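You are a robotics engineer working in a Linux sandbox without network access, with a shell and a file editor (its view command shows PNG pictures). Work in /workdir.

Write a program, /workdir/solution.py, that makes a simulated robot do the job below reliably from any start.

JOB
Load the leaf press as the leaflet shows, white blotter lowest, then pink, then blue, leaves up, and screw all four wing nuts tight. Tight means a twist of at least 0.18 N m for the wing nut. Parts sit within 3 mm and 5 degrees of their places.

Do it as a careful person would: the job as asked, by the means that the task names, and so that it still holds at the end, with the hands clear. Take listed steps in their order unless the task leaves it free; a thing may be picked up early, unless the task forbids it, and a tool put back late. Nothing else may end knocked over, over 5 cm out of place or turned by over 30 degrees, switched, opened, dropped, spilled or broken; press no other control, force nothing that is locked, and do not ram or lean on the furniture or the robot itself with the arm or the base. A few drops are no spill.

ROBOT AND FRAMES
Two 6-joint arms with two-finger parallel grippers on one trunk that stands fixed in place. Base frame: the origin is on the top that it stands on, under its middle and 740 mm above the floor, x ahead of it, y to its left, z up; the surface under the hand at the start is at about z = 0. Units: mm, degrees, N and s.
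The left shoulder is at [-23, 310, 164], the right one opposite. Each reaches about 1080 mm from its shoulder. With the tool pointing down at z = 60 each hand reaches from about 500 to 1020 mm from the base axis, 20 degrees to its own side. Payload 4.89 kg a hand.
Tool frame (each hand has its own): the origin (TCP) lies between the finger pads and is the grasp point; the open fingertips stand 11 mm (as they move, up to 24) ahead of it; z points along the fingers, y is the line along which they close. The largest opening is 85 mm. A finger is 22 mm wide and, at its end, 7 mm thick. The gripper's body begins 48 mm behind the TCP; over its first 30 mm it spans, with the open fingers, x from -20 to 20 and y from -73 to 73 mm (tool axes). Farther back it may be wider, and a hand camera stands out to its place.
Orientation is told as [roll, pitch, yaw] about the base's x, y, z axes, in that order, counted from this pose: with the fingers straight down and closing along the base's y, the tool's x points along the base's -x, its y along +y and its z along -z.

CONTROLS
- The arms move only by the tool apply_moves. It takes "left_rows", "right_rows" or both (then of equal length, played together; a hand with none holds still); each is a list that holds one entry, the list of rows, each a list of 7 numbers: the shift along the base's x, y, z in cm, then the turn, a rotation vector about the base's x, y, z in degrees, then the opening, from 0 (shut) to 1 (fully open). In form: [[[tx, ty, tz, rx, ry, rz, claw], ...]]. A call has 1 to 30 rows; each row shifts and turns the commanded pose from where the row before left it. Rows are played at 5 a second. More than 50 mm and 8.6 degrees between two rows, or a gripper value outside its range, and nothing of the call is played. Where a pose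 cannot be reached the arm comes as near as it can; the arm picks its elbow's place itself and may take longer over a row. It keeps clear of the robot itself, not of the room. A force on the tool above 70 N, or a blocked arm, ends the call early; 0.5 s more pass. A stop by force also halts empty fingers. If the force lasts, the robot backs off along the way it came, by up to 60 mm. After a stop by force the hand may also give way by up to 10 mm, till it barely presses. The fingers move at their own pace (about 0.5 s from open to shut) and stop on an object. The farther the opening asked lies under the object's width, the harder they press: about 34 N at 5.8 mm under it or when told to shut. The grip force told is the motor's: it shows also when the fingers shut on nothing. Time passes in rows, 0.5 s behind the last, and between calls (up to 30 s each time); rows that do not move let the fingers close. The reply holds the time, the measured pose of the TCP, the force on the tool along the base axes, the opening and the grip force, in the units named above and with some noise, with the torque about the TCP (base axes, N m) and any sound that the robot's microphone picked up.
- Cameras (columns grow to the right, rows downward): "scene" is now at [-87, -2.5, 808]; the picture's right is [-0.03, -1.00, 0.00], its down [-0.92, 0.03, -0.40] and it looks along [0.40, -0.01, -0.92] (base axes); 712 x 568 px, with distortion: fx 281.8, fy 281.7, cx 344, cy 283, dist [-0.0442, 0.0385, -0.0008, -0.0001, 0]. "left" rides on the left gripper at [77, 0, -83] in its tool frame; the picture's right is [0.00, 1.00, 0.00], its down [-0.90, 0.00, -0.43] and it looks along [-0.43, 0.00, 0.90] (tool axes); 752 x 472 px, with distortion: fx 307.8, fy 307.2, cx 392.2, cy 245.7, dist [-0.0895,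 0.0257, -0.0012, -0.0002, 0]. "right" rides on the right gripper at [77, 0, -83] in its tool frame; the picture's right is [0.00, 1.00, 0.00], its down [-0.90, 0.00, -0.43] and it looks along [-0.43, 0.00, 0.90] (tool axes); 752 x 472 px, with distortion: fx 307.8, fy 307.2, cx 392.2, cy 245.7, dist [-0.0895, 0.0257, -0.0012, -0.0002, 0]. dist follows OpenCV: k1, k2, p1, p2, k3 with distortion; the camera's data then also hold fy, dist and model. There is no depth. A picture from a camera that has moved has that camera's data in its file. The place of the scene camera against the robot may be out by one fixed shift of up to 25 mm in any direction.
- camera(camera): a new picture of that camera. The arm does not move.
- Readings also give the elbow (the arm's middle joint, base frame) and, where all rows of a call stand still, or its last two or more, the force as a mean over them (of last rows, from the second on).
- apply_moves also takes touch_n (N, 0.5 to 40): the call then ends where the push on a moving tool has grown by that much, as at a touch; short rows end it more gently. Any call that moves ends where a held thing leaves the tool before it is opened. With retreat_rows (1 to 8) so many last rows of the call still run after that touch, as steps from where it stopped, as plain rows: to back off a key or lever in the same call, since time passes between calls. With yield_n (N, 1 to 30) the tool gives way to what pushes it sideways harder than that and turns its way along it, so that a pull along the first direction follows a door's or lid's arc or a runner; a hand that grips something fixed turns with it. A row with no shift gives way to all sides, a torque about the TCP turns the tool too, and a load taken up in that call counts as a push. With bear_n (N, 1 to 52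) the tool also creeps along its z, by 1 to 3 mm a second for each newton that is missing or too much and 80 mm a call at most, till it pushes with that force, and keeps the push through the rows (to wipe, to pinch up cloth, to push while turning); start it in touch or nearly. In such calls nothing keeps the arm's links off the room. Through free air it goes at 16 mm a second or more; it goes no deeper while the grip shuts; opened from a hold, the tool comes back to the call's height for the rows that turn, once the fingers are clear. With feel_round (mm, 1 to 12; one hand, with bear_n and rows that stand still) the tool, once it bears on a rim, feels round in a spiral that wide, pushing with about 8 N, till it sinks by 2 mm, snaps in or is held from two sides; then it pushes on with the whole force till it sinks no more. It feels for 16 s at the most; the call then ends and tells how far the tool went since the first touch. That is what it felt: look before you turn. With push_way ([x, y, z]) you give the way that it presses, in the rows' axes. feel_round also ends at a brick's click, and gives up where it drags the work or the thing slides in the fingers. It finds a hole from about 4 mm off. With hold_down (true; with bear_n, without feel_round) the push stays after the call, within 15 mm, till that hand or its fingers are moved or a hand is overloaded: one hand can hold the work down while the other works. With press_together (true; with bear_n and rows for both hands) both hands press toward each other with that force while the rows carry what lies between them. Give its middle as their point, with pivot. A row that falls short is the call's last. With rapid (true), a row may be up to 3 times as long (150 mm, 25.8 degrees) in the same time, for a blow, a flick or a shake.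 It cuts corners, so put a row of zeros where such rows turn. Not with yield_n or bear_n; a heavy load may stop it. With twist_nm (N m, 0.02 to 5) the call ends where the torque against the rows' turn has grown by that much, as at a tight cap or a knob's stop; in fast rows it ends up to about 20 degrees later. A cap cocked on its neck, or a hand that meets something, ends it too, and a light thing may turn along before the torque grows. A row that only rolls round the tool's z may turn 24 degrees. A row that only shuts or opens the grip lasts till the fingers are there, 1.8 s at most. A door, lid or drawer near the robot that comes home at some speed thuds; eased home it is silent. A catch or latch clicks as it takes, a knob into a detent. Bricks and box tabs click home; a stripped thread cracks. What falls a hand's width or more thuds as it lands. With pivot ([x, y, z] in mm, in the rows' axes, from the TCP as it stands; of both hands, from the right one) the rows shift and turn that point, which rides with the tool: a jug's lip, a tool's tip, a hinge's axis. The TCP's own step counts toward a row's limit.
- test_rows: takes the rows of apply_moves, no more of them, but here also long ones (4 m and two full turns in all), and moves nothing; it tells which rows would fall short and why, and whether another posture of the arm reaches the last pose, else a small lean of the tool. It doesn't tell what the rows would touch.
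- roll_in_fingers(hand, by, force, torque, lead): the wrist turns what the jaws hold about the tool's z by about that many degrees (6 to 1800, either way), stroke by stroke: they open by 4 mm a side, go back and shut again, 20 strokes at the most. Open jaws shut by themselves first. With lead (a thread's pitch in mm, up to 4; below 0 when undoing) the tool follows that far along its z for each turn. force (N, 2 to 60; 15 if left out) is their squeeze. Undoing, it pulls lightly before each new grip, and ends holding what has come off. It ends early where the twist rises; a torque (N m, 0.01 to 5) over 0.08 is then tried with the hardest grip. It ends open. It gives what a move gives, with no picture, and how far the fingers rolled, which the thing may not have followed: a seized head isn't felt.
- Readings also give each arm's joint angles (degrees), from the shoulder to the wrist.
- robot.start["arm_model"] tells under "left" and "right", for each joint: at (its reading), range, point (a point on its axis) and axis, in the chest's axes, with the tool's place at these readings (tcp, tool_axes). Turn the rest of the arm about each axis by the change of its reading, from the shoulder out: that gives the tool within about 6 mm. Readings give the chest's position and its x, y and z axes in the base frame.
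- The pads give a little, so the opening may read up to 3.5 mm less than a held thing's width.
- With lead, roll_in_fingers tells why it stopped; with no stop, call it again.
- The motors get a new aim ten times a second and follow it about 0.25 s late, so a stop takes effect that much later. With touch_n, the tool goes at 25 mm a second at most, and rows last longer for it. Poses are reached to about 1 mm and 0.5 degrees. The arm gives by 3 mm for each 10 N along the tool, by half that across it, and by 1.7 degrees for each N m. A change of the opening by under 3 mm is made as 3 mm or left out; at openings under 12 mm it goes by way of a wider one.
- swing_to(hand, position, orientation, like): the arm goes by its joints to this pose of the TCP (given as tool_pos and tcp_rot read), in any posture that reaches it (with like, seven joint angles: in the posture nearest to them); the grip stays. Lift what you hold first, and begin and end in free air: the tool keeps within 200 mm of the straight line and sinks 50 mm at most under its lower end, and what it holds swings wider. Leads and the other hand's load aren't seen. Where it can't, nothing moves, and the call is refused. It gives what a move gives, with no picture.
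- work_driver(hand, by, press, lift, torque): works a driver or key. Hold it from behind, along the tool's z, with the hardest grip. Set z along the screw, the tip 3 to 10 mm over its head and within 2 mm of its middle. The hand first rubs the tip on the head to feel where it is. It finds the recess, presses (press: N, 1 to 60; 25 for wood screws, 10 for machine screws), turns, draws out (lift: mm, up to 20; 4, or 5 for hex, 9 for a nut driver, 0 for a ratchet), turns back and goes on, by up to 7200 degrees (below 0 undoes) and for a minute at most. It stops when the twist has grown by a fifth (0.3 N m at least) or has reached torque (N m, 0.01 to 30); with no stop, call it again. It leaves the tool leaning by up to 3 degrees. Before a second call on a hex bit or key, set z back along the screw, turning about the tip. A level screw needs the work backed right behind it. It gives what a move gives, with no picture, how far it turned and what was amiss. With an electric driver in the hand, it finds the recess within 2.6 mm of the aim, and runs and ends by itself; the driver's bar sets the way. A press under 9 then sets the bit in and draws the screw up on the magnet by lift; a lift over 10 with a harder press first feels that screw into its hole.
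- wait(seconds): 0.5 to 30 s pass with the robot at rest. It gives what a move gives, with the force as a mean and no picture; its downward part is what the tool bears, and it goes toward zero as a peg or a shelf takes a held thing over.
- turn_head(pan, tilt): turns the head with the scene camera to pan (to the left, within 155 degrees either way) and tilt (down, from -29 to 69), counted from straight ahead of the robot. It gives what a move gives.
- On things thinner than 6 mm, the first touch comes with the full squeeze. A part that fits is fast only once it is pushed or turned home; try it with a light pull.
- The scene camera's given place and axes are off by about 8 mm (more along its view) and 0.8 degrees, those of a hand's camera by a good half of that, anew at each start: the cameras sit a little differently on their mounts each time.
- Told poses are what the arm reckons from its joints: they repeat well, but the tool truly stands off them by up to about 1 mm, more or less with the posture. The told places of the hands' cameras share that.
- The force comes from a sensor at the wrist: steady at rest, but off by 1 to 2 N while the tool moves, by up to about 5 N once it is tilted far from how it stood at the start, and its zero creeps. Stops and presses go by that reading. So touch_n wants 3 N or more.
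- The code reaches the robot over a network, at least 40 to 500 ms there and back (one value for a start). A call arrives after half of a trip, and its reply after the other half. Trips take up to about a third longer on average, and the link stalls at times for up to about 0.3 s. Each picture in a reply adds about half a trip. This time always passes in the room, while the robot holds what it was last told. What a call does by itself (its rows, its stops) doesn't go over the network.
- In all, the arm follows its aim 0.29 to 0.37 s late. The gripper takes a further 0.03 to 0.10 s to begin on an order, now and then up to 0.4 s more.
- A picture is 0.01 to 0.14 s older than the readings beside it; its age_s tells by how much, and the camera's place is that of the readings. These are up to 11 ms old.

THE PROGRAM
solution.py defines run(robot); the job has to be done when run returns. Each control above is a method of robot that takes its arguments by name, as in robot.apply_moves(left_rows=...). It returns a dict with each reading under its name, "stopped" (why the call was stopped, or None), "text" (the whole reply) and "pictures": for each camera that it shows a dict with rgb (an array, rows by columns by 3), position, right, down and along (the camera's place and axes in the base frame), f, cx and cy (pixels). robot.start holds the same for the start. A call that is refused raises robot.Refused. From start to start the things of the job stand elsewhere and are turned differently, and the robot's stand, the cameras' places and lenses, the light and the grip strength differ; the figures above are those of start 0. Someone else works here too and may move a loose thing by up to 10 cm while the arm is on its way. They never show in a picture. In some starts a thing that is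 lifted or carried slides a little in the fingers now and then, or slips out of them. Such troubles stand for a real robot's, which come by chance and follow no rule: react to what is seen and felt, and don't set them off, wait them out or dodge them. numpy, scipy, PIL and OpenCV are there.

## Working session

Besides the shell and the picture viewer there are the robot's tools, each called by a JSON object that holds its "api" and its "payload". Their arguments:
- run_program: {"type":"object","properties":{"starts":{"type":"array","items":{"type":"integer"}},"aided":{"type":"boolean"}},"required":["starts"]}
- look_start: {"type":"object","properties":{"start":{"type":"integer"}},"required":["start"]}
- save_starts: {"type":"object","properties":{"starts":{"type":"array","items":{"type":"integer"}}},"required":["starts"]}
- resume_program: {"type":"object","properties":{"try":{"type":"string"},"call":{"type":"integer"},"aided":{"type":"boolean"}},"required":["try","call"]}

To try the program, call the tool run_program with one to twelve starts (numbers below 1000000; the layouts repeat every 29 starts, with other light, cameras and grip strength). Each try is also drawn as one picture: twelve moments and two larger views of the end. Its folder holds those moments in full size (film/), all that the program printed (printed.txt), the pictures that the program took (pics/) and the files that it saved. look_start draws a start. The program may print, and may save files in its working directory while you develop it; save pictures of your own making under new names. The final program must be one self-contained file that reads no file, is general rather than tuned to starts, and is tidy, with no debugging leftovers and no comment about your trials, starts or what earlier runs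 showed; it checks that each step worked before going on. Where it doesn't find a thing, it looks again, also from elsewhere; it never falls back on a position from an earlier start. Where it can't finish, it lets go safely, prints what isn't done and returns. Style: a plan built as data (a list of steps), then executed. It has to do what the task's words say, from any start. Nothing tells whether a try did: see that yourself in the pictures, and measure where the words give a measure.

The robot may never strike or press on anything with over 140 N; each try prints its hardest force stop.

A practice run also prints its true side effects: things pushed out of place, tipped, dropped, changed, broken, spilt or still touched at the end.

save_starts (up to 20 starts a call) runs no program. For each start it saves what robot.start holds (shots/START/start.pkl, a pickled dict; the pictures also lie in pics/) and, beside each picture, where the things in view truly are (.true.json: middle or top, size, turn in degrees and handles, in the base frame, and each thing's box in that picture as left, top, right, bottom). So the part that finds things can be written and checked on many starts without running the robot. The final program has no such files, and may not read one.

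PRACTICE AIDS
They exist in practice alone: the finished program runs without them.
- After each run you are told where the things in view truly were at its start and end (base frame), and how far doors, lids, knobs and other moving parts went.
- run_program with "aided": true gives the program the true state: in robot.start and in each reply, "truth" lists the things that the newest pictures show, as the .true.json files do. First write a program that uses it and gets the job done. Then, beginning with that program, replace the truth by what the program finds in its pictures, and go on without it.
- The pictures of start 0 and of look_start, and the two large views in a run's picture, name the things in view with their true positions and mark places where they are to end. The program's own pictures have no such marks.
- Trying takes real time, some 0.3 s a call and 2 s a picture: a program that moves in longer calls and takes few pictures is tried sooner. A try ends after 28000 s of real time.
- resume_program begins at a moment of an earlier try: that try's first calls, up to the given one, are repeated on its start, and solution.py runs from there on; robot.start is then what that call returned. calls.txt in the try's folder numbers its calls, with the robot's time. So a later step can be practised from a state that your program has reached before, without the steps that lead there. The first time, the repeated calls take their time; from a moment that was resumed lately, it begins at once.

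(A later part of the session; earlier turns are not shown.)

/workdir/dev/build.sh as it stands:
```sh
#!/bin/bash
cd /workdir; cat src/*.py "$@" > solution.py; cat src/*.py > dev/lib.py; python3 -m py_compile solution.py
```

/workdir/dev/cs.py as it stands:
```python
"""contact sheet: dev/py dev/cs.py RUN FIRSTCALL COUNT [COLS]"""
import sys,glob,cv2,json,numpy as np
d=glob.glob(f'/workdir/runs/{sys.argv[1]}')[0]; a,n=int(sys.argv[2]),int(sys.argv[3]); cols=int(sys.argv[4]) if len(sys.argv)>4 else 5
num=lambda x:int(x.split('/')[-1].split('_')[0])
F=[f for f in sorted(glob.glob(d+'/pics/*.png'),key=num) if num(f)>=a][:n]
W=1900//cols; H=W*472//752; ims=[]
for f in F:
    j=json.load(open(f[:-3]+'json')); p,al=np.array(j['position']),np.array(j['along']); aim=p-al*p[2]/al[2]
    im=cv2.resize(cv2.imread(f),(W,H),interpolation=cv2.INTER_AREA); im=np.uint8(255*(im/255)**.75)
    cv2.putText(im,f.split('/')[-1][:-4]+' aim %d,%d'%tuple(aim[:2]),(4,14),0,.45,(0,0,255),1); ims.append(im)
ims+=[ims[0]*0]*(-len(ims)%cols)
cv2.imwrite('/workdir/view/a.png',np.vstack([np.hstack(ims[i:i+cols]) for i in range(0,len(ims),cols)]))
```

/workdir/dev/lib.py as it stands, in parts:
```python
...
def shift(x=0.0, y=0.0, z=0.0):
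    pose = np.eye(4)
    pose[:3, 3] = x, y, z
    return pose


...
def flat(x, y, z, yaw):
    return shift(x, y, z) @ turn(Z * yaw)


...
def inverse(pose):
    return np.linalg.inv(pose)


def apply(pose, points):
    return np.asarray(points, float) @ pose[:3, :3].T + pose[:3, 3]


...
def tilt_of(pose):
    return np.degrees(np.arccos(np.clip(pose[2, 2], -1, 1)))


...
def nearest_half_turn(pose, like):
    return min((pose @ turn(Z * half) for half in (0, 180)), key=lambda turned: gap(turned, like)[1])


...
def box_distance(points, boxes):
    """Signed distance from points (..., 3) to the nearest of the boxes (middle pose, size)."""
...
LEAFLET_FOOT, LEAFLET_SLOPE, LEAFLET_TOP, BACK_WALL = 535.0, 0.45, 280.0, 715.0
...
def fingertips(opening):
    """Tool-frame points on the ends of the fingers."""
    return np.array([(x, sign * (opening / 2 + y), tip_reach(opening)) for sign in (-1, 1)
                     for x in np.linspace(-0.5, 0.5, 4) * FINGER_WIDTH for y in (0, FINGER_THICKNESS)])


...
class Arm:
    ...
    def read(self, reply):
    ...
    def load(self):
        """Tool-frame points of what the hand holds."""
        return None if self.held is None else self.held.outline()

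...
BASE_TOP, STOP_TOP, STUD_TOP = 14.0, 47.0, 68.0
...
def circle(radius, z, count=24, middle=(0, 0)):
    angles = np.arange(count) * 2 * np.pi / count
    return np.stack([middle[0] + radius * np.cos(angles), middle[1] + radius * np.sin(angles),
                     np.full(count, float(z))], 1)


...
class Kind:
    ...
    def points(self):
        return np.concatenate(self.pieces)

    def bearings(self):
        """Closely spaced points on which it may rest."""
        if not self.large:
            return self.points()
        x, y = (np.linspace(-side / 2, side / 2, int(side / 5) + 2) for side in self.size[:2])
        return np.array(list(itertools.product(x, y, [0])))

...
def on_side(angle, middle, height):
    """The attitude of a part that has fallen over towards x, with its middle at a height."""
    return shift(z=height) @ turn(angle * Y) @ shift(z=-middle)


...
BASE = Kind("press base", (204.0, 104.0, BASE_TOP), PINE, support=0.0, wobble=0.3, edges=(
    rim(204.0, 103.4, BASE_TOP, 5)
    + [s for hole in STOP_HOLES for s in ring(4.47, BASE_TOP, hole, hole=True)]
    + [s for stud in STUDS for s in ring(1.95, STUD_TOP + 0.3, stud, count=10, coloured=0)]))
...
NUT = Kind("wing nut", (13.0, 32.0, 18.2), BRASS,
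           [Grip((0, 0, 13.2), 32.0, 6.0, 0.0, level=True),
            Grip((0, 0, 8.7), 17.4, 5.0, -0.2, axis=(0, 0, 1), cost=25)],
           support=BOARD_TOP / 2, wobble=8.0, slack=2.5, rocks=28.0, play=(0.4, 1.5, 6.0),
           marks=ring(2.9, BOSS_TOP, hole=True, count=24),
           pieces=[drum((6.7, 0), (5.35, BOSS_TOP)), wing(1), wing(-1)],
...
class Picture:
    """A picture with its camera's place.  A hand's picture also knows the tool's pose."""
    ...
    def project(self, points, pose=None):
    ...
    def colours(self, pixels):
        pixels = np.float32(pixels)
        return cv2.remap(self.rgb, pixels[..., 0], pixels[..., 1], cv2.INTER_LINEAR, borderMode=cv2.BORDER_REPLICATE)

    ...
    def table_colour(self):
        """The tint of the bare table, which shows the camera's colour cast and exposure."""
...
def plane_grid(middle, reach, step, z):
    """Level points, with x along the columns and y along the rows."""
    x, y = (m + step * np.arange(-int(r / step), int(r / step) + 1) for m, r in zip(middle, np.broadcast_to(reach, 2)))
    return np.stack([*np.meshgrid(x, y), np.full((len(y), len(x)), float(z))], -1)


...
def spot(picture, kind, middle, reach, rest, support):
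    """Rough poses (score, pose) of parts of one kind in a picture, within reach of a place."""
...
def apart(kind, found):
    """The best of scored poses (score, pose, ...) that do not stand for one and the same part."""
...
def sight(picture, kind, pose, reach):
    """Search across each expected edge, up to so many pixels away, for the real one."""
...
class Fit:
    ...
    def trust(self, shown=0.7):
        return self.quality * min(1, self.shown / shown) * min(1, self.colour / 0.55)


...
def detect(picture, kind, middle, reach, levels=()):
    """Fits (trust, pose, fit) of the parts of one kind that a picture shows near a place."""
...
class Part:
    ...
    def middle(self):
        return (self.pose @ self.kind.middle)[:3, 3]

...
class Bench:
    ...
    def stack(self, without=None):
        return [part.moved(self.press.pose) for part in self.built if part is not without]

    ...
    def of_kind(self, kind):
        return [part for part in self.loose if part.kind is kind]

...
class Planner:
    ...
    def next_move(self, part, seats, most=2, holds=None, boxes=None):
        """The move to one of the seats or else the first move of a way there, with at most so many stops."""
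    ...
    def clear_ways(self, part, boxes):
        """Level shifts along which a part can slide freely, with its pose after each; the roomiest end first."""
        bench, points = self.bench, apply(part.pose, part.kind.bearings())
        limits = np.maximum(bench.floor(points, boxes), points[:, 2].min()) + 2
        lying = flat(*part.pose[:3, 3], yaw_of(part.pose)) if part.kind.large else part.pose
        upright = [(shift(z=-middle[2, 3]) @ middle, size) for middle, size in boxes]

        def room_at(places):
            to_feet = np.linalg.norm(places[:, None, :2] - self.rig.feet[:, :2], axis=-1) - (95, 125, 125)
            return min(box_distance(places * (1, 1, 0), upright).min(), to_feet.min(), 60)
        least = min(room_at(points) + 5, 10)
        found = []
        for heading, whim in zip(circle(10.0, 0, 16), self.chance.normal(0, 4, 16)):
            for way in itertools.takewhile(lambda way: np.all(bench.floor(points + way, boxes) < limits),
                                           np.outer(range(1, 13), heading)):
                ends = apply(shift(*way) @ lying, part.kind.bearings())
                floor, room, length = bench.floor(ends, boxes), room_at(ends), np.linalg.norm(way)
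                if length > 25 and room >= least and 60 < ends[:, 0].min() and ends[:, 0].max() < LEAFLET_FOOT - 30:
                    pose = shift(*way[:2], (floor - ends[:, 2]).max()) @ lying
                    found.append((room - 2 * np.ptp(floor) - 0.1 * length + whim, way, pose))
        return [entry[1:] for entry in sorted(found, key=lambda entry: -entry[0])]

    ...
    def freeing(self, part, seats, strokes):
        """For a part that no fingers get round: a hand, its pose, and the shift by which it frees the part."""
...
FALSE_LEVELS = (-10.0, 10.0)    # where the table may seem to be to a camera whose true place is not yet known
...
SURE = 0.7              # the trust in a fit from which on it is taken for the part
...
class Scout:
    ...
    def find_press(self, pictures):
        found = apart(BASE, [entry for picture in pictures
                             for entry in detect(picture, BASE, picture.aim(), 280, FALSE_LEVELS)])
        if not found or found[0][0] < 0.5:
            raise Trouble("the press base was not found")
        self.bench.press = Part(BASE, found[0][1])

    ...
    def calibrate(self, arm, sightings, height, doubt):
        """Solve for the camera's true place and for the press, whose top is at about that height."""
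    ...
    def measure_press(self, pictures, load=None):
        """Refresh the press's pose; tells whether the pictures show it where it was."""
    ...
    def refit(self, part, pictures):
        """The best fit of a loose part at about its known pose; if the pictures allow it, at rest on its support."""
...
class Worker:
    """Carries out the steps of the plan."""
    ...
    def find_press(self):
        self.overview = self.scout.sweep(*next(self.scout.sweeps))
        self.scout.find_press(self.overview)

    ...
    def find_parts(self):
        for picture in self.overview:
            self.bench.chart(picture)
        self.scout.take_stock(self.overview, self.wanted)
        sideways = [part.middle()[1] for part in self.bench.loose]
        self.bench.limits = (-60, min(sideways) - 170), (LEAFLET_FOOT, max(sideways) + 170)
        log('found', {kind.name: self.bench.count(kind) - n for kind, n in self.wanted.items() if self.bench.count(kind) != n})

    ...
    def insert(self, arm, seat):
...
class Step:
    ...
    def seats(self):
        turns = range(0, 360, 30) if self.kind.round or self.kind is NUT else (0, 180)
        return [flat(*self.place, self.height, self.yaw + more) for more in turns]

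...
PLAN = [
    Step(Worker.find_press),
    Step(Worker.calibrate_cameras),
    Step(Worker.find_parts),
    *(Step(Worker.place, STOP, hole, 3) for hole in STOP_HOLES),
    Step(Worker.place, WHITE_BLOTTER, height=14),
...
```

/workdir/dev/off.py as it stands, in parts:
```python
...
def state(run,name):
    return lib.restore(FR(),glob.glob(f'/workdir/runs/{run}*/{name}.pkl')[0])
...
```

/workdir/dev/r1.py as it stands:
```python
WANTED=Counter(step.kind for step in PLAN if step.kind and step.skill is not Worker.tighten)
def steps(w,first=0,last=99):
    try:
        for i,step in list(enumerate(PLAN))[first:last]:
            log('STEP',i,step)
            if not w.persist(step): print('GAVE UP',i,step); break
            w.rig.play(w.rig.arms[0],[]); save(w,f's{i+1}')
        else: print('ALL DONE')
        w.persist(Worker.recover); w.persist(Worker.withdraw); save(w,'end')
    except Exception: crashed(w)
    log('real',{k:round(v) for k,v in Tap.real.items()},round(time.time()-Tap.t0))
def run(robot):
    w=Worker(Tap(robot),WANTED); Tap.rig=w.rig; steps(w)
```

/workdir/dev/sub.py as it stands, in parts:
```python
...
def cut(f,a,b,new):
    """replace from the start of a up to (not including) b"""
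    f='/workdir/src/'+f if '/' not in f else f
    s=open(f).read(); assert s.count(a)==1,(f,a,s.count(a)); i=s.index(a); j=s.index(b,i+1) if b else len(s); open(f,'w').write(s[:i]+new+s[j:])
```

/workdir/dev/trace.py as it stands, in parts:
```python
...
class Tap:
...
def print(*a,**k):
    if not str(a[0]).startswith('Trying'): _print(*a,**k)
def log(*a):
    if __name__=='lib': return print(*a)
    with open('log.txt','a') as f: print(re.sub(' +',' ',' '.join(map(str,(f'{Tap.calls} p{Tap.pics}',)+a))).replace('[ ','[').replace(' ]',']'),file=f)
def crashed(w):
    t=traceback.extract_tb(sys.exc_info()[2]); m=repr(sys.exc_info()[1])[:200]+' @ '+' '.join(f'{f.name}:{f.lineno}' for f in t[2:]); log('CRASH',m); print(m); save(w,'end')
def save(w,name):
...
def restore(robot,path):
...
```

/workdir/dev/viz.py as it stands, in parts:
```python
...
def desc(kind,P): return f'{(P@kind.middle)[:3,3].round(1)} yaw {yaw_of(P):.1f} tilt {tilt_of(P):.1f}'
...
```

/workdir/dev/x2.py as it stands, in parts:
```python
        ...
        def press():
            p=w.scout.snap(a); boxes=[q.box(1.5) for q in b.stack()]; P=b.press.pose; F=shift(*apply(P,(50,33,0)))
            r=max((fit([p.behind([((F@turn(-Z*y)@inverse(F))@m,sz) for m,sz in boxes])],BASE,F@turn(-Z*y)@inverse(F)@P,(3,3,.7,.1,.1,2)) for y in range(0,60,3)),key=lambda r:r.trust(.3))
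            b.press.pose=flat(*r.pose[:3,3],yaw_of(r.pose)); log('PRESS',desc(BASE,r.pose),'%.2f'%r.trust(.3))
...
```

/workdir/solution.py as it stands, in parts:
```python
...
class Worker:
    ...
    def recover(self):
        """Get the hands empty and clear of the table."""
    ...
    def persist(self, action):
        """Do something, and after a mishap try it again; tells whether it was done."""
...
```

View /workdir/view/b1.png

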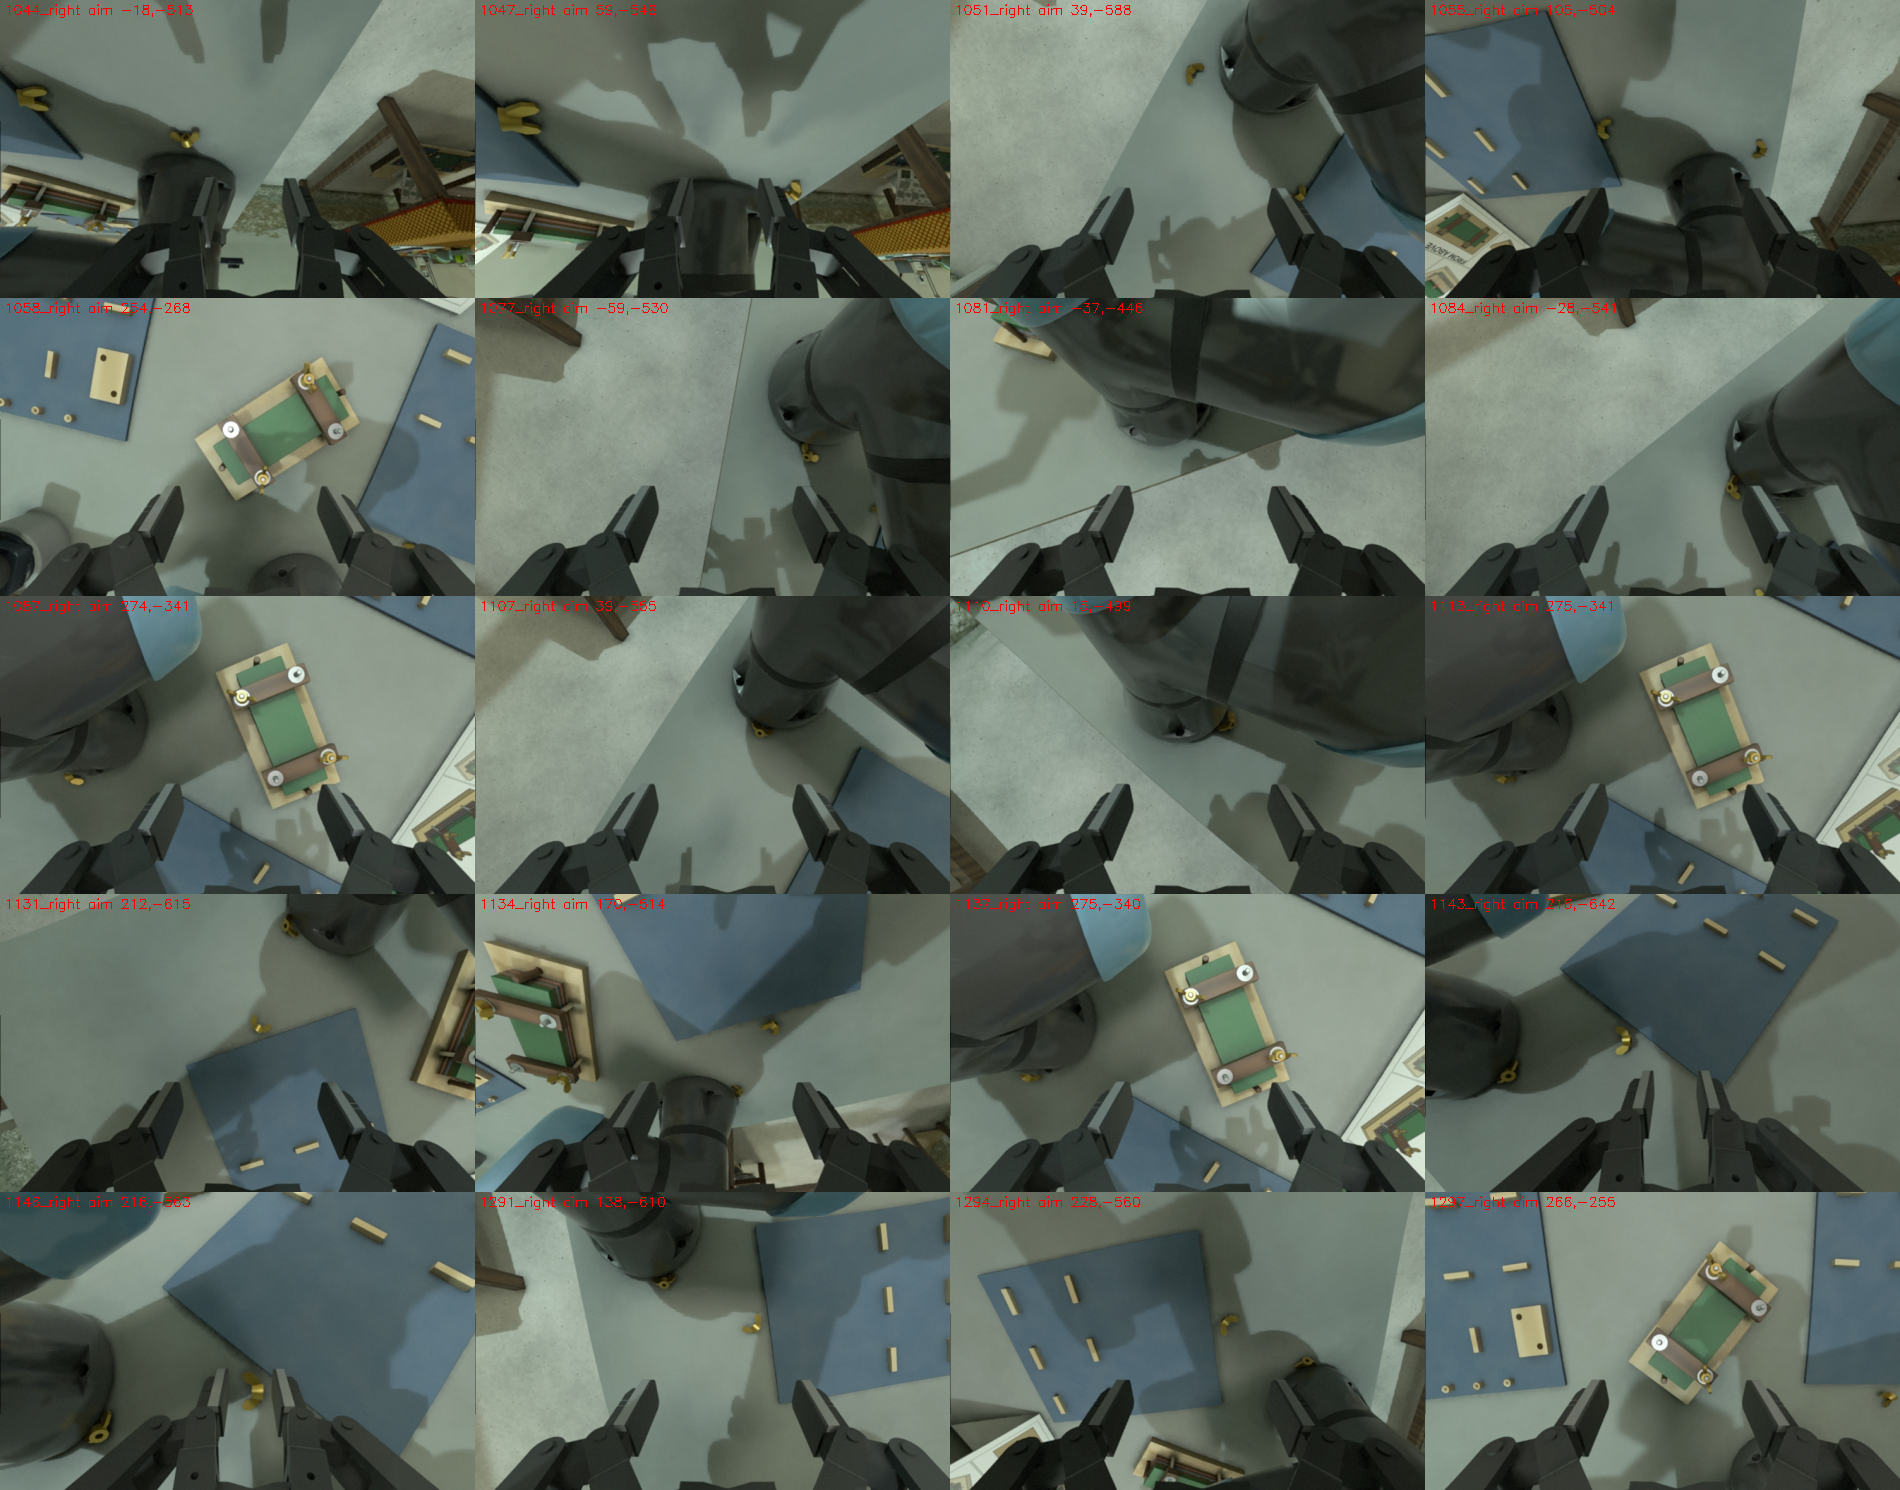

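View /workdir/view/a.png

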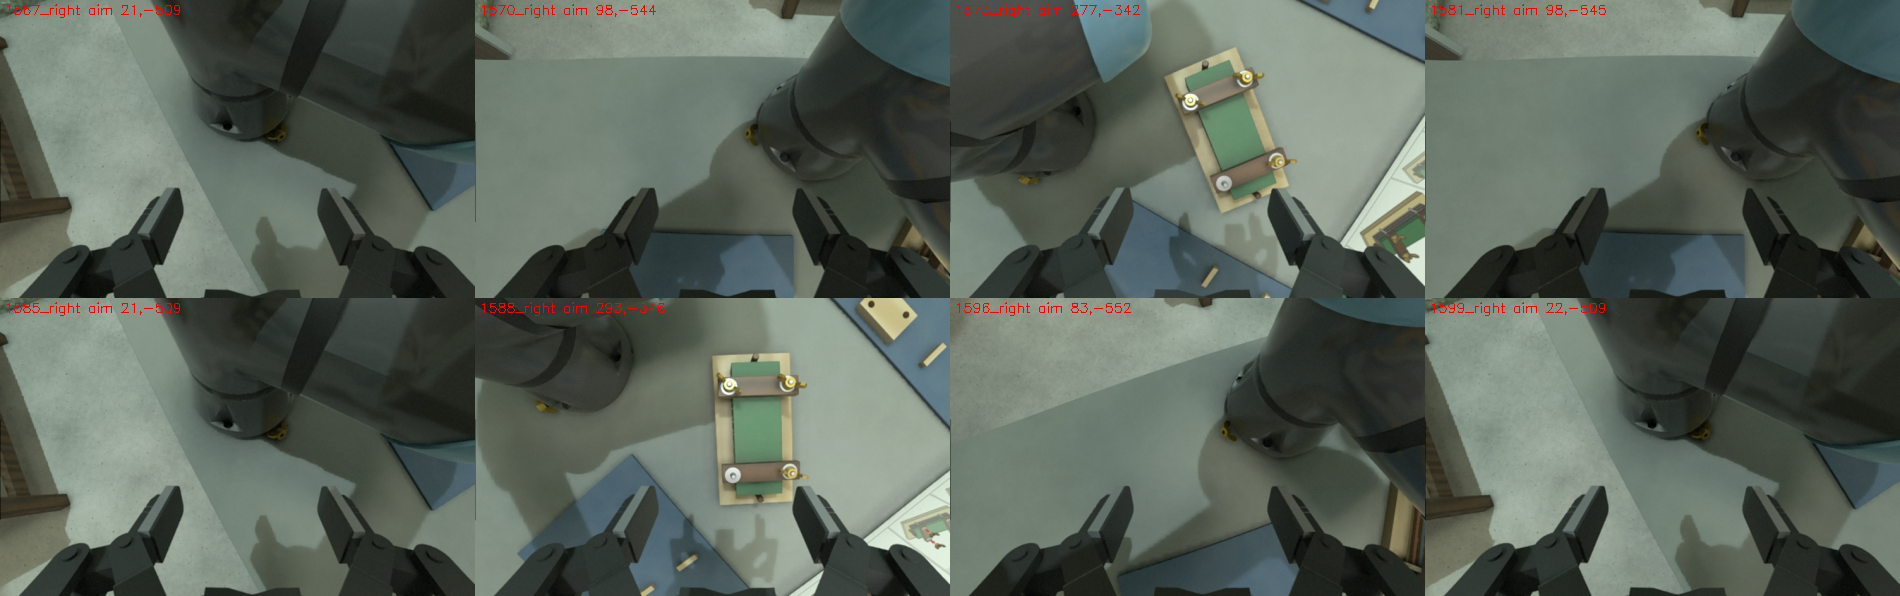

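{"api": "save_starts", "payload": {"starts": [44]}}

```text
shots/44: start.pkl, pics/000_scene.true.json, pics/000_right.true.json, pics/000_left.true.json
```

```bash
cd /workdir; sed -n '1040,1096p' runs/076_start44/calls.txt | tr '\n' ';'; echo; grep -c . runs/076_start44/calls.txt; grep -n "camera" runs/076_start44/calls.txt | sed -n '160,185p' | tr '\n' ';'; ls runs/076_start44/pics/*.png | wc -l; cat dev/viz.py
```

```text
1040 1859.9 s apply_moves;1041 1860.2 s test_rows;1042 1862.2 s apply_moves;1043 1862.5 s camera;1044 1863.3 s test_rows;1045 1866.8 s apply_moves;1046 1867.0 s camera;1047 1870.5 s test_rows;1048 1874.2 s apply_moves;1049 1874.5 s camera;1050 1880.7 s apply_moves;1051 1881.0 s test_rows;1052 1881.3 s test_rows;1053 1881.6 s test_rows;1054 1881.9 s test_rows;1055 1897.0 s test_rows;1056 1897.2 s test_rows;1057 1897.4 s test_rows;1058 1900.3 s apply_moves;1059 1903.6 s apply_moves;1060 1907.1 s apply_moves;1061 1908.7 s apply_moves;1062 1910.0 s apply_moves;1063 1911.4 s apply_moves;1064 1911.6 s test_rows;1065 1913.5 s apply_moves;1066 1913.7 s camera;1067 1914.8 s test_rows;1068 1921.1 s apply_moves;1069 1921.3 s camera;1070 1925.5 s test_rows;1071 1931.2 s apply_moves;1072 1931.4 s camera;1073 1936.9 s apply_moves;1074 1937.2 s test_rows;1075 1937.5 s test_rows;1076 1937.8 s test_rows;1077 1941.5 s apply_moves;1078 1941.7 s camera;1079 1942.3 s test_rows;1080 1944.7 s apply_moves;1081 1945.0 s camera;1082 1949.2 s apply_moves;1083 1950.5 s apply_moves;1084 1951.7 s apply_moves;1085 1954.4 s apply_moves;1086 1955.9 s apply_moves;1087 1957.1 s apply_moves;1088 1958.4 s apply_moves;1089 1960.1 s apply_moves;1090 1960.4 s test_rows;1091 1960.6 s test_rows;1092 1960.9 s test_rows;1093 1961.2 s test_rows;1094 1962.7 s apply_moves;1095 1963.8 s apply_moves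;1096 1964.8 s test_rows;
1780
851:851 1495.6 s camera;854:854 1498.8 s camera;861:861 1510.4 s camera;864:864 1513.3 s camera;869:869 1521.6 s camera;874:874 1527.8 s camera;877:877 1532.1 s camera;907:907 1589.9 s camera;938:938 1647.0 s camera;971:971 1709.8 s camera;981:981 1732.0 s camera;984:984 1735.0 s camera;988:988 1745.0 s camera;992:992 1754.5 s camera;995:995 1764.3 s camera;1013:1013 1801.9 s camera;1017:1017 1811.3 s camera;1020:1020 1820.0 s camera;1023:1023 1829.6 s camera;1043:1043 1862.5 s camera;1046:1046 1867.0 s camera;1049:1049 1874.5 s camera;1066:1066 1913.7 s camera;1069:1069 1921.3 s camera;1072:1072 1931.4 s camera;1078:1078 1941.7 s camera;290
import sys,pickle,time,json; sys.path.insert(0,'/workdir/dev')
from lib import *
import lib; lib.log=lambda *a: None
np.set_printoptions(suppress=True,precision=2,linewidth=170)
def tile(pic,kind,f,out=300,pad=10,text=''):
    uv=pic.project(apply(f.pose,kind.points())); c=(uv.min(0)+uv.max(0))/2; h=(uv.max(0)-uv.min(0)).max()/2+pad; s=out/2/h
    M=np.float32([[s,0,out/2-s*c[0]],[0,s,out/2-s*c[1]]]); im=cv2.warpAffine(np.uint8(255*(pic.rgb[...,::-1]/255)**.7),M,(out,out),flags=cv2.INTER_CUBIC)
    P,_,_=expected_edges(pic,kind,f.pose)
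    for q in pic.project(apply(f.pose,P)): cv2.circle(im,tuple(np.int32((q-c)*s*4+out*2)),4,(0,0,255),-1,shift=2)
    for sg in f.sightings:
        if sg.picture is pic:
            for q in sg.pixels: cv2.circle(im,tuple(np.int32((q-c)*s*4+out*2)),3,(0,255,0),-1,shift=2)
    cv2.putText(im,f'{text} q{f.quality:.2f} s{f.shown:.2f} c{f.colour:.2f}',(2,12),0,.42,(0,255,255),1)
    return im
def sheet_of(tiles,n=6,name='view/a.png'):
    tiles=list(tiles); tiles+=[tiles[0]*0]*(-len(tiles)%n)
    cv2.imwrite('/workdir/'+name,np.vstack([np.hstack(tiles[i:i+n]) for i in range(0,len(tiles),n)]))
def desc(kind,P): return f'{(P@kind.middle)[:3,3].round(1)} yaw {yaw_of(P):.1f} tilt {tilt_of(P):.1f}'
def survey_pics(s):
    f,truth=pickle.load(open('/workdir/dev/truth.pkl','rb'))[s]
    D=pickle.load(open('/workdir/'+f,'rb')); st=pickle.load(open(f'/workdir/shots/{s}/start.pkl','rb'))
    A={n:Arm(n,st) for n in('left','right')}; P=[]
    for tag,h,rd,p,_ in D:
        if h=='scene': continue
        p=dict(p); p['rgb']=cv2.imdecode(p['rgb'],1); A[h].read(rd); P.append(Picture(p,A[h]))
    return P,A,truth,st
```

```bash
cd /workdir; cat > dev/fin.py <<'E'
"""offline helpers for runs of the final build (no logs): rebuild a Worker from the pictures"""
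import sys,glob; sys.path.insert(0,'/workdir/dev')
from viz import *
import lib
num=lambda x:int(x.split('/')[-1].split('_')[0])
class FR:
    def __init__(s,start): s.start=pickle.load(open(f'/workdir/shots/{start}/start.pkl','rb'))
def files(run): return sorted((f for f in glob.glob(f'/workdir/runs/{run}/pics/*.png') if num(f)),key=num)
def fpic(w,f,opening=85.):
    j=json.load(open(f[:-3]+'json')); j['rgb']=cv2.imread(f)[...,::-1]
    arm=w.rig.arms[f.endswith('right.png')]
    T=np.eye(4); T[:3]=np.stack([j[k] for k in('right','down','along','position')],1)
    C=np.eye(4); s,c=np.sin(np.radians(25.6)),np.cos(np.radians(25.6)); C[:3]=np.array([[0,1,0],[-c,0,-s],[-s,0,c],[77,0,-83]]).T
    arm.pose=T@inverse(C); arm.opening=opening
    p=Picture(j,arm); p.file=f; p.n=num(f); return p
def rebuild(run,start):
    W=Counter(step.kind for step in PLAN if step.kind and step.skill is not Worker.tighten)
    w=Worker(FR(start),W); F=files(run); P=[fpic(w,f) for f in F[:26]]
    for a in w.rig.arms: a.grey=np.median([p.grey for p in P[:10] if p.arm is a][:3],0)
    for p in P: p.grey=p.table_colour()
    w.overview=P[:10]; w.scout.find_press(w.overview)
    for a in w.rig.arms:
        S=[]
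        for p in [p for p in P[10:24] if p.arm is a][:6]:
            f=detect(p,BASE,w.bench.press.middle(),150,FALSE_LEVELS)
            if f and f[0][0]>SURE: S.append(sight(p,BASE,nearest_half_turn(f[0][1],w.bench.press.pose),2))
        w.scout.calibrate(a,S,BASE_TOP,.3)
    w.find_parts(); w.by={num(f):f for f in F}
    return w
E
cat > /tmp/v.py <<'E'
from fin import *
w=rebuild('076_start44',44); print(w.rig.feet)
for p in w.bench.of_kind(NUT): print(desc(NUT,p.pose),np.linalg.norm(w.rig.feet-p.middle(),axis=1))
w.bench.loose=[]; w.bench.stands=[]
for ns in ((1044,),(1051,1055),(1077,1084),(1107,1110),(1143,1146),(1131,1134),(1336,1339),(1567,1570)):
    P=[fpic(w,w.by[n],40 if n in(1044,1143,1146) else 85) for n in ns]
    G=[e[1] for p in P for e in detect(p,NUT,w.rig.feet[2]+(20,-60,0),170,[3.])]
    R=apart(NUT,[(r.trust(),r.pose) for r in (w.scout.refit(Part(NUT,g),P) for g in G[:14])])
    for t,q in R[:2]: print(ns,'%.2f'%t,desc(NUT,q),np.linalg.norm((w.rig.feet[2]-Part(NUT,q).middle())[:2]).round())
E
dev/py /tmp/v.py
```

```text
[[   0.     0.     0. ]
 [  60.   419.9    0. ]
 [  60.  -420.1    0. ]]
[ 266.5 -544.1   13.1] yaw -109.1 tilt 87.3 [605.97 985.93 241.19]
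[ 299.1 -600.2   13.5] yaw -15.8 tilt 121.0 [ 670.69 1047.79  299.6 ]
[  59.2 -539.7    7.3] yaw -53.6 tilt 86.2 [543.02 959.66 119.86]
[ 197.1 -569.1    7.1] yaw -28.1 tilt 120.8 [602.25 998.43 202.54]
(1044,) 0.94 [  58.8 -540.     6.7] yaw 32.6 tilt 90.4 120.0
(1044,) 0.85 [ 195.1 -568.8    6.1] yaw -25.2 tilt 120.3 201.0
(1051, 1055) 0.77 [ -24.5 -494.1    6.2] yaw 167.7 tilt 120.5 112.0
(1051, 1055) 0.70 [ 193.5 -569.5    9.7] yaw -43.2 tilt 94.0 200.0
(1077, 1084) 0.89 [  61.4 -511.1    6. ] yaw -126.2 tilt 120.0 91.0
(1077, 1084) 0.00 [ 190.7 -586.4   11.4] yaw -120.3 tilt 120.9 211.0
(1107, 1110) 0.85 [  70.9 -504.9    5.8] yaw -87.4 tilt 118.2 86.0
(1143, 1146) 0.83 [ 186.4 -591.1    6.6] yaw 44.0 tilt 88.3 213.0
(1143, 1146) 0.62 [  76.2 -512.4   12.2] yaw -86.1 tilt 132.9 94.0
(1131, 1134) 0.80 [ 186.9 -591.1    6.6] yaw 41.0 tilt 88.9 213.0
(1131, 1134) 0.79 [  71.1 -504.9    5.1] yaw -90.9 tilt 117.6 86.0
(1336, 1339) 0.82 [ 183.8 -588.6    6.6] yaw 35.7 tilt 90.2 209.0
(1336, 1339) 0.82 [  71.  -504.8    5.1] yaw -89.9 tilt 117.4 85.0
(1567, 1570) 0.84 [  71.  -504.9    4.1] yaw -90.9 tilt 118.3 86.0
```

```bash
cd /workdir; cat > /tmp/v.py <<'E'
from fin import *
exec(open('/workdir/dev/trace.py').read(),lib.__dict__); lib.Tap.calls=0; lib.Tap.clock=0
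w=rebuild('076_start44',44); b=w.bench
b.loose=[]
P=[fpic(w,w.by[n]) for n in (1058,1087)]
for _,pose in spot(P[0],BASE,b.press.middle(),200,0,0)[:1]: b.press.pose=nearest_half_turn(pose,b.press.pose)
b.built=[Part(s.kind,s.seats()[0]) for s in PLAN[3:20]]
for p in b.built:
    if p.kind is NUT: p.pose[2,3]=58
print(w.scout.measure_press(P),desc(BASE,b.press.pose))
b.loose=[Part(NUT,flat(197,-569,6,-28)@on_side(119,9.1,0))]
for a in w.rig.arms: a.calibrated=True; a.opening=85.
import os; os.makedirs('/workdir/runs/x44',exist_ok=True); os.chdir('/workdir/runs/x44'); lib.save(w,'s20')
# table edge
p=fpic(w,w.by[1051]); g=plane_grid((0,-550),(200,200),1.,0); im=p.colours(p.project(g))[...,::-1]
p=fpic(w,w.by[1077]); im2=p.colours(p.project(g))[...,::-1]
im=np.uint8(255*(np.hstack([im,im2])/255)**.7)
for x in range(0,802,50): cv2.line(im,(x,0),(x,10),(0,0,255))
cv2.imwrite('/workdir/view/a.png',cv2.resize(im,None,fx=1.5,fy=1.5))
E
dev/py /tmp/v.py; python3 - <<'E'
import pickle,glob,numpy as np
for s in range(29):
    try: st=pickle.load(open(f'/workdir/shots/{s}/start.pkl','rb'))
    except Exception as e: print(s,e); continue
    print(s,np.round(np.array(st['arm_model']['right']['point'][0])+st['chest position']),end='; ')
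E
```

```text
found {}
press [ 295.6 -294.7    6.3] yaw 142.7 tilt 0.0 q 0.95 s 0.59 c 0.98
True [ 295.6 -294.7    6.3] yaw 142.7 tilt 0.0
0s saved s20
0 [  60. -420.  164.]; 1 [  60. -420.  164.]; 2 [  60. -420.  164.]; 3 [  60. -420.  164.]; 4 [  60. -420.  164.]; 5 [  60. -420.  164.]; 6 [  60. -420.  164.]; 7 [  60. -420.  164.]; 8 [  60. -420.  164.]; 9 [  60. -420.  164.]; 10 [  60. -420.  164.]; 11 [  60. -420.  164.]; 12 [  60. -420.  164.]; 13 [  60. -420.  164.]; 14 [  60. -420.  164.]; 15 [  60. -420.  164.]; 16 [  60. -420.  164.]; 17 [  60. -420.  164.]; 18 [  60. -420.  164.]; 19 [  60. -420.  164.]; 20 [  60. -420.  164.]; 21 [  60. -420.  164.]; 22 [  60. -420.  164.]; 23 [  60. -420.  164.]; 24 [  60. -420.  164.]; 25 [  60. -420.  164.]; 26 [  60. -420.  164.]; 27 [  60. -420.  164.]; 28 [  60. -420.  164.]; 
```

View /workdir/view/a.png

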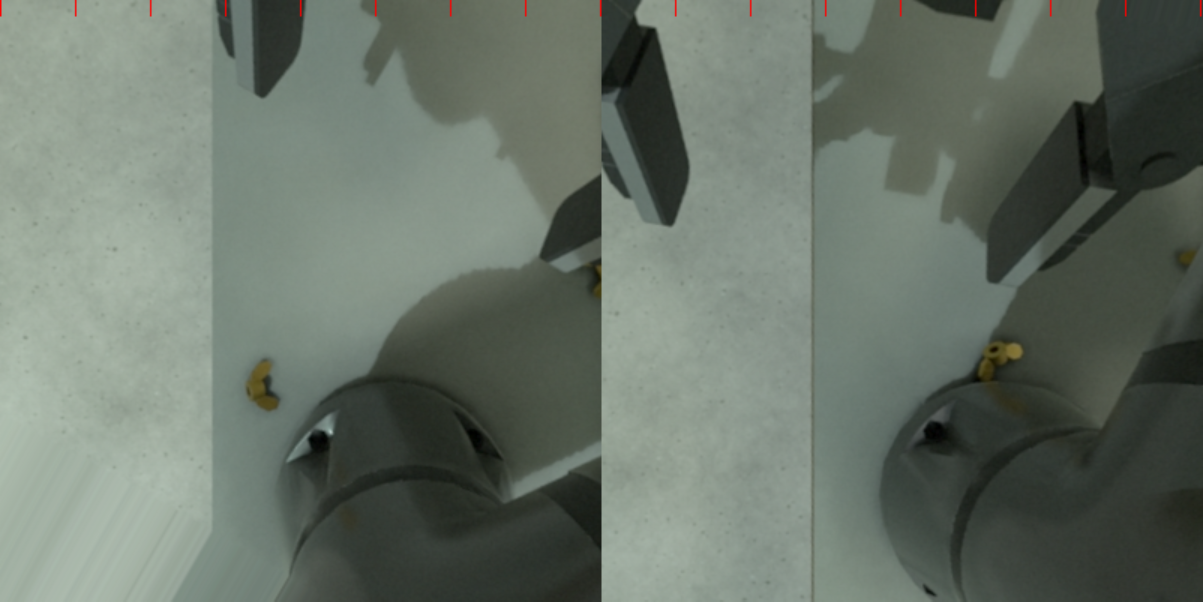

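```bash
cd /workdir; cat > /tmp/e.py <<'E'
from sub import *
cut('55_planner.py','''        def room_at(places):
            to_feet''','''                    pose = shift(*way[:2], (floor''','''        def to_feet(places):
            return (np.linalg.norm(places[:, None, :2] - self.rig.feet[:, :2], axis=-1) - (95, 125, 125)).min()

        def room_at(places):
            return min(box_distance(places * (1, 1, 0), upright).min(), to_feet(places), 60)

        def is_free(way):
            """Nothing is in the way, and it leads neither towards a foot nearby nor towards the table's edge."""
            return (np.all(bench.floor(points + way, boxes) < limits)
                    and to_feet(points + way) > min(to_feet(points), 10) - 2
                    and min(60, points[:, 0].min() - 1) < (points + way)[:, 0].min())
        least = min(room_at(points) + 5, 10)
        found = []
        for heading, whim in zip(circle(10.0, 0, 16), self.chance.normal(0, 4, 16)):
            for way in itertools.takewhile(is_free, np.outer(range(1, 13), heading)):
                ends = apply(shift(*way) @ lying, part.kind.bearings())
                floor, room, length = bench.floor(ends, boxes), room_at(ends), np.linalg.norm(way)
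                if length > 25 and room >= least and ends[:, 0].max() < LEAFLET_FOOT - 30:
''')
E
dev/py /tmp/e.py; cat src/*.py > dev/lib.py
cat > /tmp/cov.py <<'E'
from off import *
import sys
w=state('x44','s20'); b=w.bench; b.loose=[]; seats=PLAN[21].seats(); lib.log=lambda *a:None
rng=np.random.default_rng(int(sys.argv[1])); foot=w.rig.feet[2]
for a,pan in zip(w.rig.arms,(100,None)): a.parking=pan
cases=[(-138.7,112,167.7,2)] if sys.argv[1]=='0' else []
cases+=[(be,r,rng.uniform(0,360),int(rng.integers(1,3))) for be in range(-150+15*int(sys.argv[1]),151,30) for r in (110,)]
for be,r,yaw,rest in cases:
    pos=foot+r*np.array([np.cos(np.radians(be)),np.sin(np.radians(be)),0])
    p=Part(NUT,flat(*pos,yaw)@NUT.rests[rest][0],strayed=True); b.loose=[p]; t=time.time()
    m=w.planner.next_move(p,seats); t1=time.time()
    s=w.planner.freeing(p,seats,w.planner.shoves)
    print(be,r,round(yaw),rest,p.middle().round(),'move',m and (m.hold.arm.name,m.hold.lean,m.stops),'shove',s and (s[0].name,s[2].round(),'lean %.0f'%(180-tilt_of(s[1])),'tip r %.0f'%np.linalg.norm((apply(s[1],fingertips(0))-foot)[:,:2],axis=1).min()),'%.0f %.0f s'%(t1-t,time.time()-t1),flush=True)
E
(timeout 400 dev/py /tmp/cov.py 0 > /tmp/c0.txt & timeout 400 dev/py /tmp/cov.py 1 > /tmp/c1.txt; wait); cat /tmp/c0.txt /tmp/c1.txt
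```

```text
-138.7 112 168 2 [ -24. -494.    6.] move ('right', 58, 1) shove ('right', array([ 96., -96.,   0.]), 'lean 50', 'tip r 101') 1 2 s
-150 110 229 2 [ -35. -475.    6.] move ('right', 58, 1) shove None 1 0 s
-120 110 15 1 [   5. -515.    6.] move ('right', -32, 2) shove ('right', array([ 95., -95.,   0.]), 'lean 50', 'tip r 92') 2 1 s
-90 110 6 1 [  60. -530.    6.] move ('right', -32, 2) shove ('right', array([ 87., -87.,   0.]), 'lean 58', 'tip r 81') 2 1 s
-60 110 329 2 [ 115. -515.    6.] move ('right', 58, 1) shove ('right', array([ -49., -118.,    0.]), 'lean 40', 'tip r 77') 1 2 s
-30 110 218 2 [ 155. -475.    6.] move None shove ('right', array([  -0., -134.,    0.]), 'lean 32', 'tip r 80') 1 1 s
0 110 196 2 [ 170. -420.    6.] move ('left', -18, 2) shove ('right', array([60., 60.,  0.]), 'lean 58', 'tip r 80') 3 6 s
30 110 337 1 [ 155. -365.    7.] move ('right', 58, 1) shove ('left', array([  43., -104.,    0.]), 'lean 18', 'tip r 93') 1 3 s
60 110 1 2 [ 115. -325.    6.] move None shove ('left', array([123., -51.,   0.]), 'lean 25', 'tip r 89') 1 2 s
90 110 309 2 [  60. -310.    6.] move None shove ('right', array([84., 84.,  0.]), 'lean 50', 'tip r 76') 1 2 s
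120 110 263 1 [   5. -325.    6.] move ('left', -25, 2) shove ('right', array([ 47., 114.,   0.]), 'lean 40', 'tip r 79') 3 5 s
150 110 63 1 [ -35. -365.    6.] move ('left', -18, 2) shove ('right', array([  0., 133.,   0.]), 'lean 32', 'tip r 81') 2 1 s
-135 110 184 2 [ -18. -498.    6.] move None shove ('right', array([ 98., -98.,   0.]), 'lean 50', 'tip r 98') 1 2 s
-105 110 52 2 [  32. -526.    6.] move None shove ('right', array([ 98., -98.,   0.]), 'lean 50', 'tip r 83') 1 4 s
-75 110 342 1 [  88. -526.    6.] move ('right', 50, 1) shove ('right', array([112., -46.,   0.]), 'lean 50', 'tip r 83') 1 2 s
-45 110 152 1 [ 138. -498.    6.] move ('right', -32, 2) shove ('right', array([  -0., -129.,    0.]), 'lean 50', 'tip r 76') 9 11 s
-15 110 298 1 [ 166. -448.    6.] move ('right', 50, 1) shove ('right', array([  -0., -133.,    0.]), 'lean 50', 'tip r 92') 1 2 s
15 110 198 1 [ 166. -392.    6.] move ('left', -18, 2) shove ('right', array([34., 82.,  0.]), 'lean 50', 'tip r 79') 3 6 s
45 110 10 2 [ 138. -342.    6.] move ('right', -32, 1) shove None 1 2 s
75 110 194 2 [  88. -314.    6.] move None shove ('right', array([76., 31.,  0.]), 'lean 32', 'tip r 78') 1 5 s
105 110 119 1 [  32. -314.    6.] move ('right', 40, 1) shove ('right', array([ 43., 105.,   0.]), 'lean 58', 'tip r 79') 1 1 s
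135 110 109 2 [ -18. -342.    6.] move ('right', 50, 1) shove ('right', array([  0., 123.,   0.]), 'lean 50', 'tip r 79') 1 1 s
```

```bash
cd /workdir; cat > dev/rw.py <<'E'
ATTEMPTS=10
def run(robot):
    w=restore(Tap(robot),'/workdir/runs/x44/s20.pkl')
    w.bench.missed[NUT]=np.array([59,-540,10.])
    for a in w.rig.arms: a.parking=None; a.asked=a.opening
    try:
        w.recover()
        for i in (20,21):
            log('STEP',i)
            if not w.persist(replace(PLAN[i],skill=Worker.place)): print('GAVE UP',i); break
        w.persist(Worker.recover); save(w,'end')
    except Exception: crashed(w)
E
dev/build.sh dev/trace.py dev/r1.py dev/rw.py
```

```text
(no output)
```

{"api": "resume_program", "payload": {"try": "076_start44", "call": 984}}

```text
start 44: the program ran to its end; ended at 2545 s after 475 calls; force stops 0; side effects: none; picture: runs/078_start44/film.png
truly, at the start (base frame, mm): leaf press base middle [295.0, -292.0, 34.0], turned -37.0 degrees; end stop middle [308.0, -39.0, 29.0], turned -83.0 degrees; end stop middle [267.0, -68.0, 29.0], turned -83.0 degrees; ivy blotter middle [425.0, -27.0, 16.0], turned 7.0 degrees; drying card middle [430.0, -673.0, 16.0], turned -1.0 degrees; fern blotter middle [405.0, 147.0, 16.0], turned 7.0 degrees; drying card middle [433.0, -497.0, 16.0], turned -1.0 degrees; willow blotter middle [415.0, 60.0, 16.0], turned 7.0 degrees; drying card middle [432.0, -585.0, 16.0], turned -1.0 degrees; pressing plate middle [269.0, 85.0, 19.0], turned -83.0 degrees; clamp batten middle [270.0, -679.0, 12.0], turned -30.0 degrees; clamp batten middle [130.0, -680.0, 6.0], turned 164.0 degrees; wide washer middle [194.0, 140.0, 15.0], turned -83.0 degrees; wide washer middle [200.0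, 90.0, 15.0], turned -83.0 degrees; wide washer middle [206.0, 41.0, 15.0], turned -83.0 degrees; wide washer middle [211.0, -9.0, 15.0], turned -83.0 degrees
truly, at the end (base frame, mm): leaf press base middle [295.0, -294.0, 34.0], turned -37.0 degrees; end stop middle [363.0, -346.0, 25.0], turned 62.0 degrees; end stop middle [227.0, -242.0, 25.0], turned 59.0 degrees; ivy blotter middle [295.0, -294.0, 16.0], turned -37.0 degrees; drying card middle [295.0, -294.0, 33.0], turned 143.0 degrees; fern blotter middle [295.0, -294.0, 22.0], turned 143.0 degrees; drying card middle [295.0, -294.0, 19.0], turned 143.0 degrees; willow blotter middle [294.0, -294.0, 29.0], turned 143.0 degrees; drying card middle [295.0, -294.0, 26.0], turned 143.0 degrees; pressing plate middle [294.0, -294.0, 39.0], turned -37.0 degrees; clamp batten middle [255.0, -264.0, 50.0], turned 52.0 degrees; clamp batten middle [334.0, -324.0, 50.0], turned -127.0 degrees; wide washer middle [314.0, -350.0, 57.0], turned 118.0 degrees; wide washer middle [274.0, -238.0, 57.0], turned 122.0 degrees; wide washer middle [354.0, -298.0, 56.0], turned 146.0 degrees; wide washer middle [235.0, -291.0, 56.0], turned -91.0 degrees
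GAVE UP 21
```

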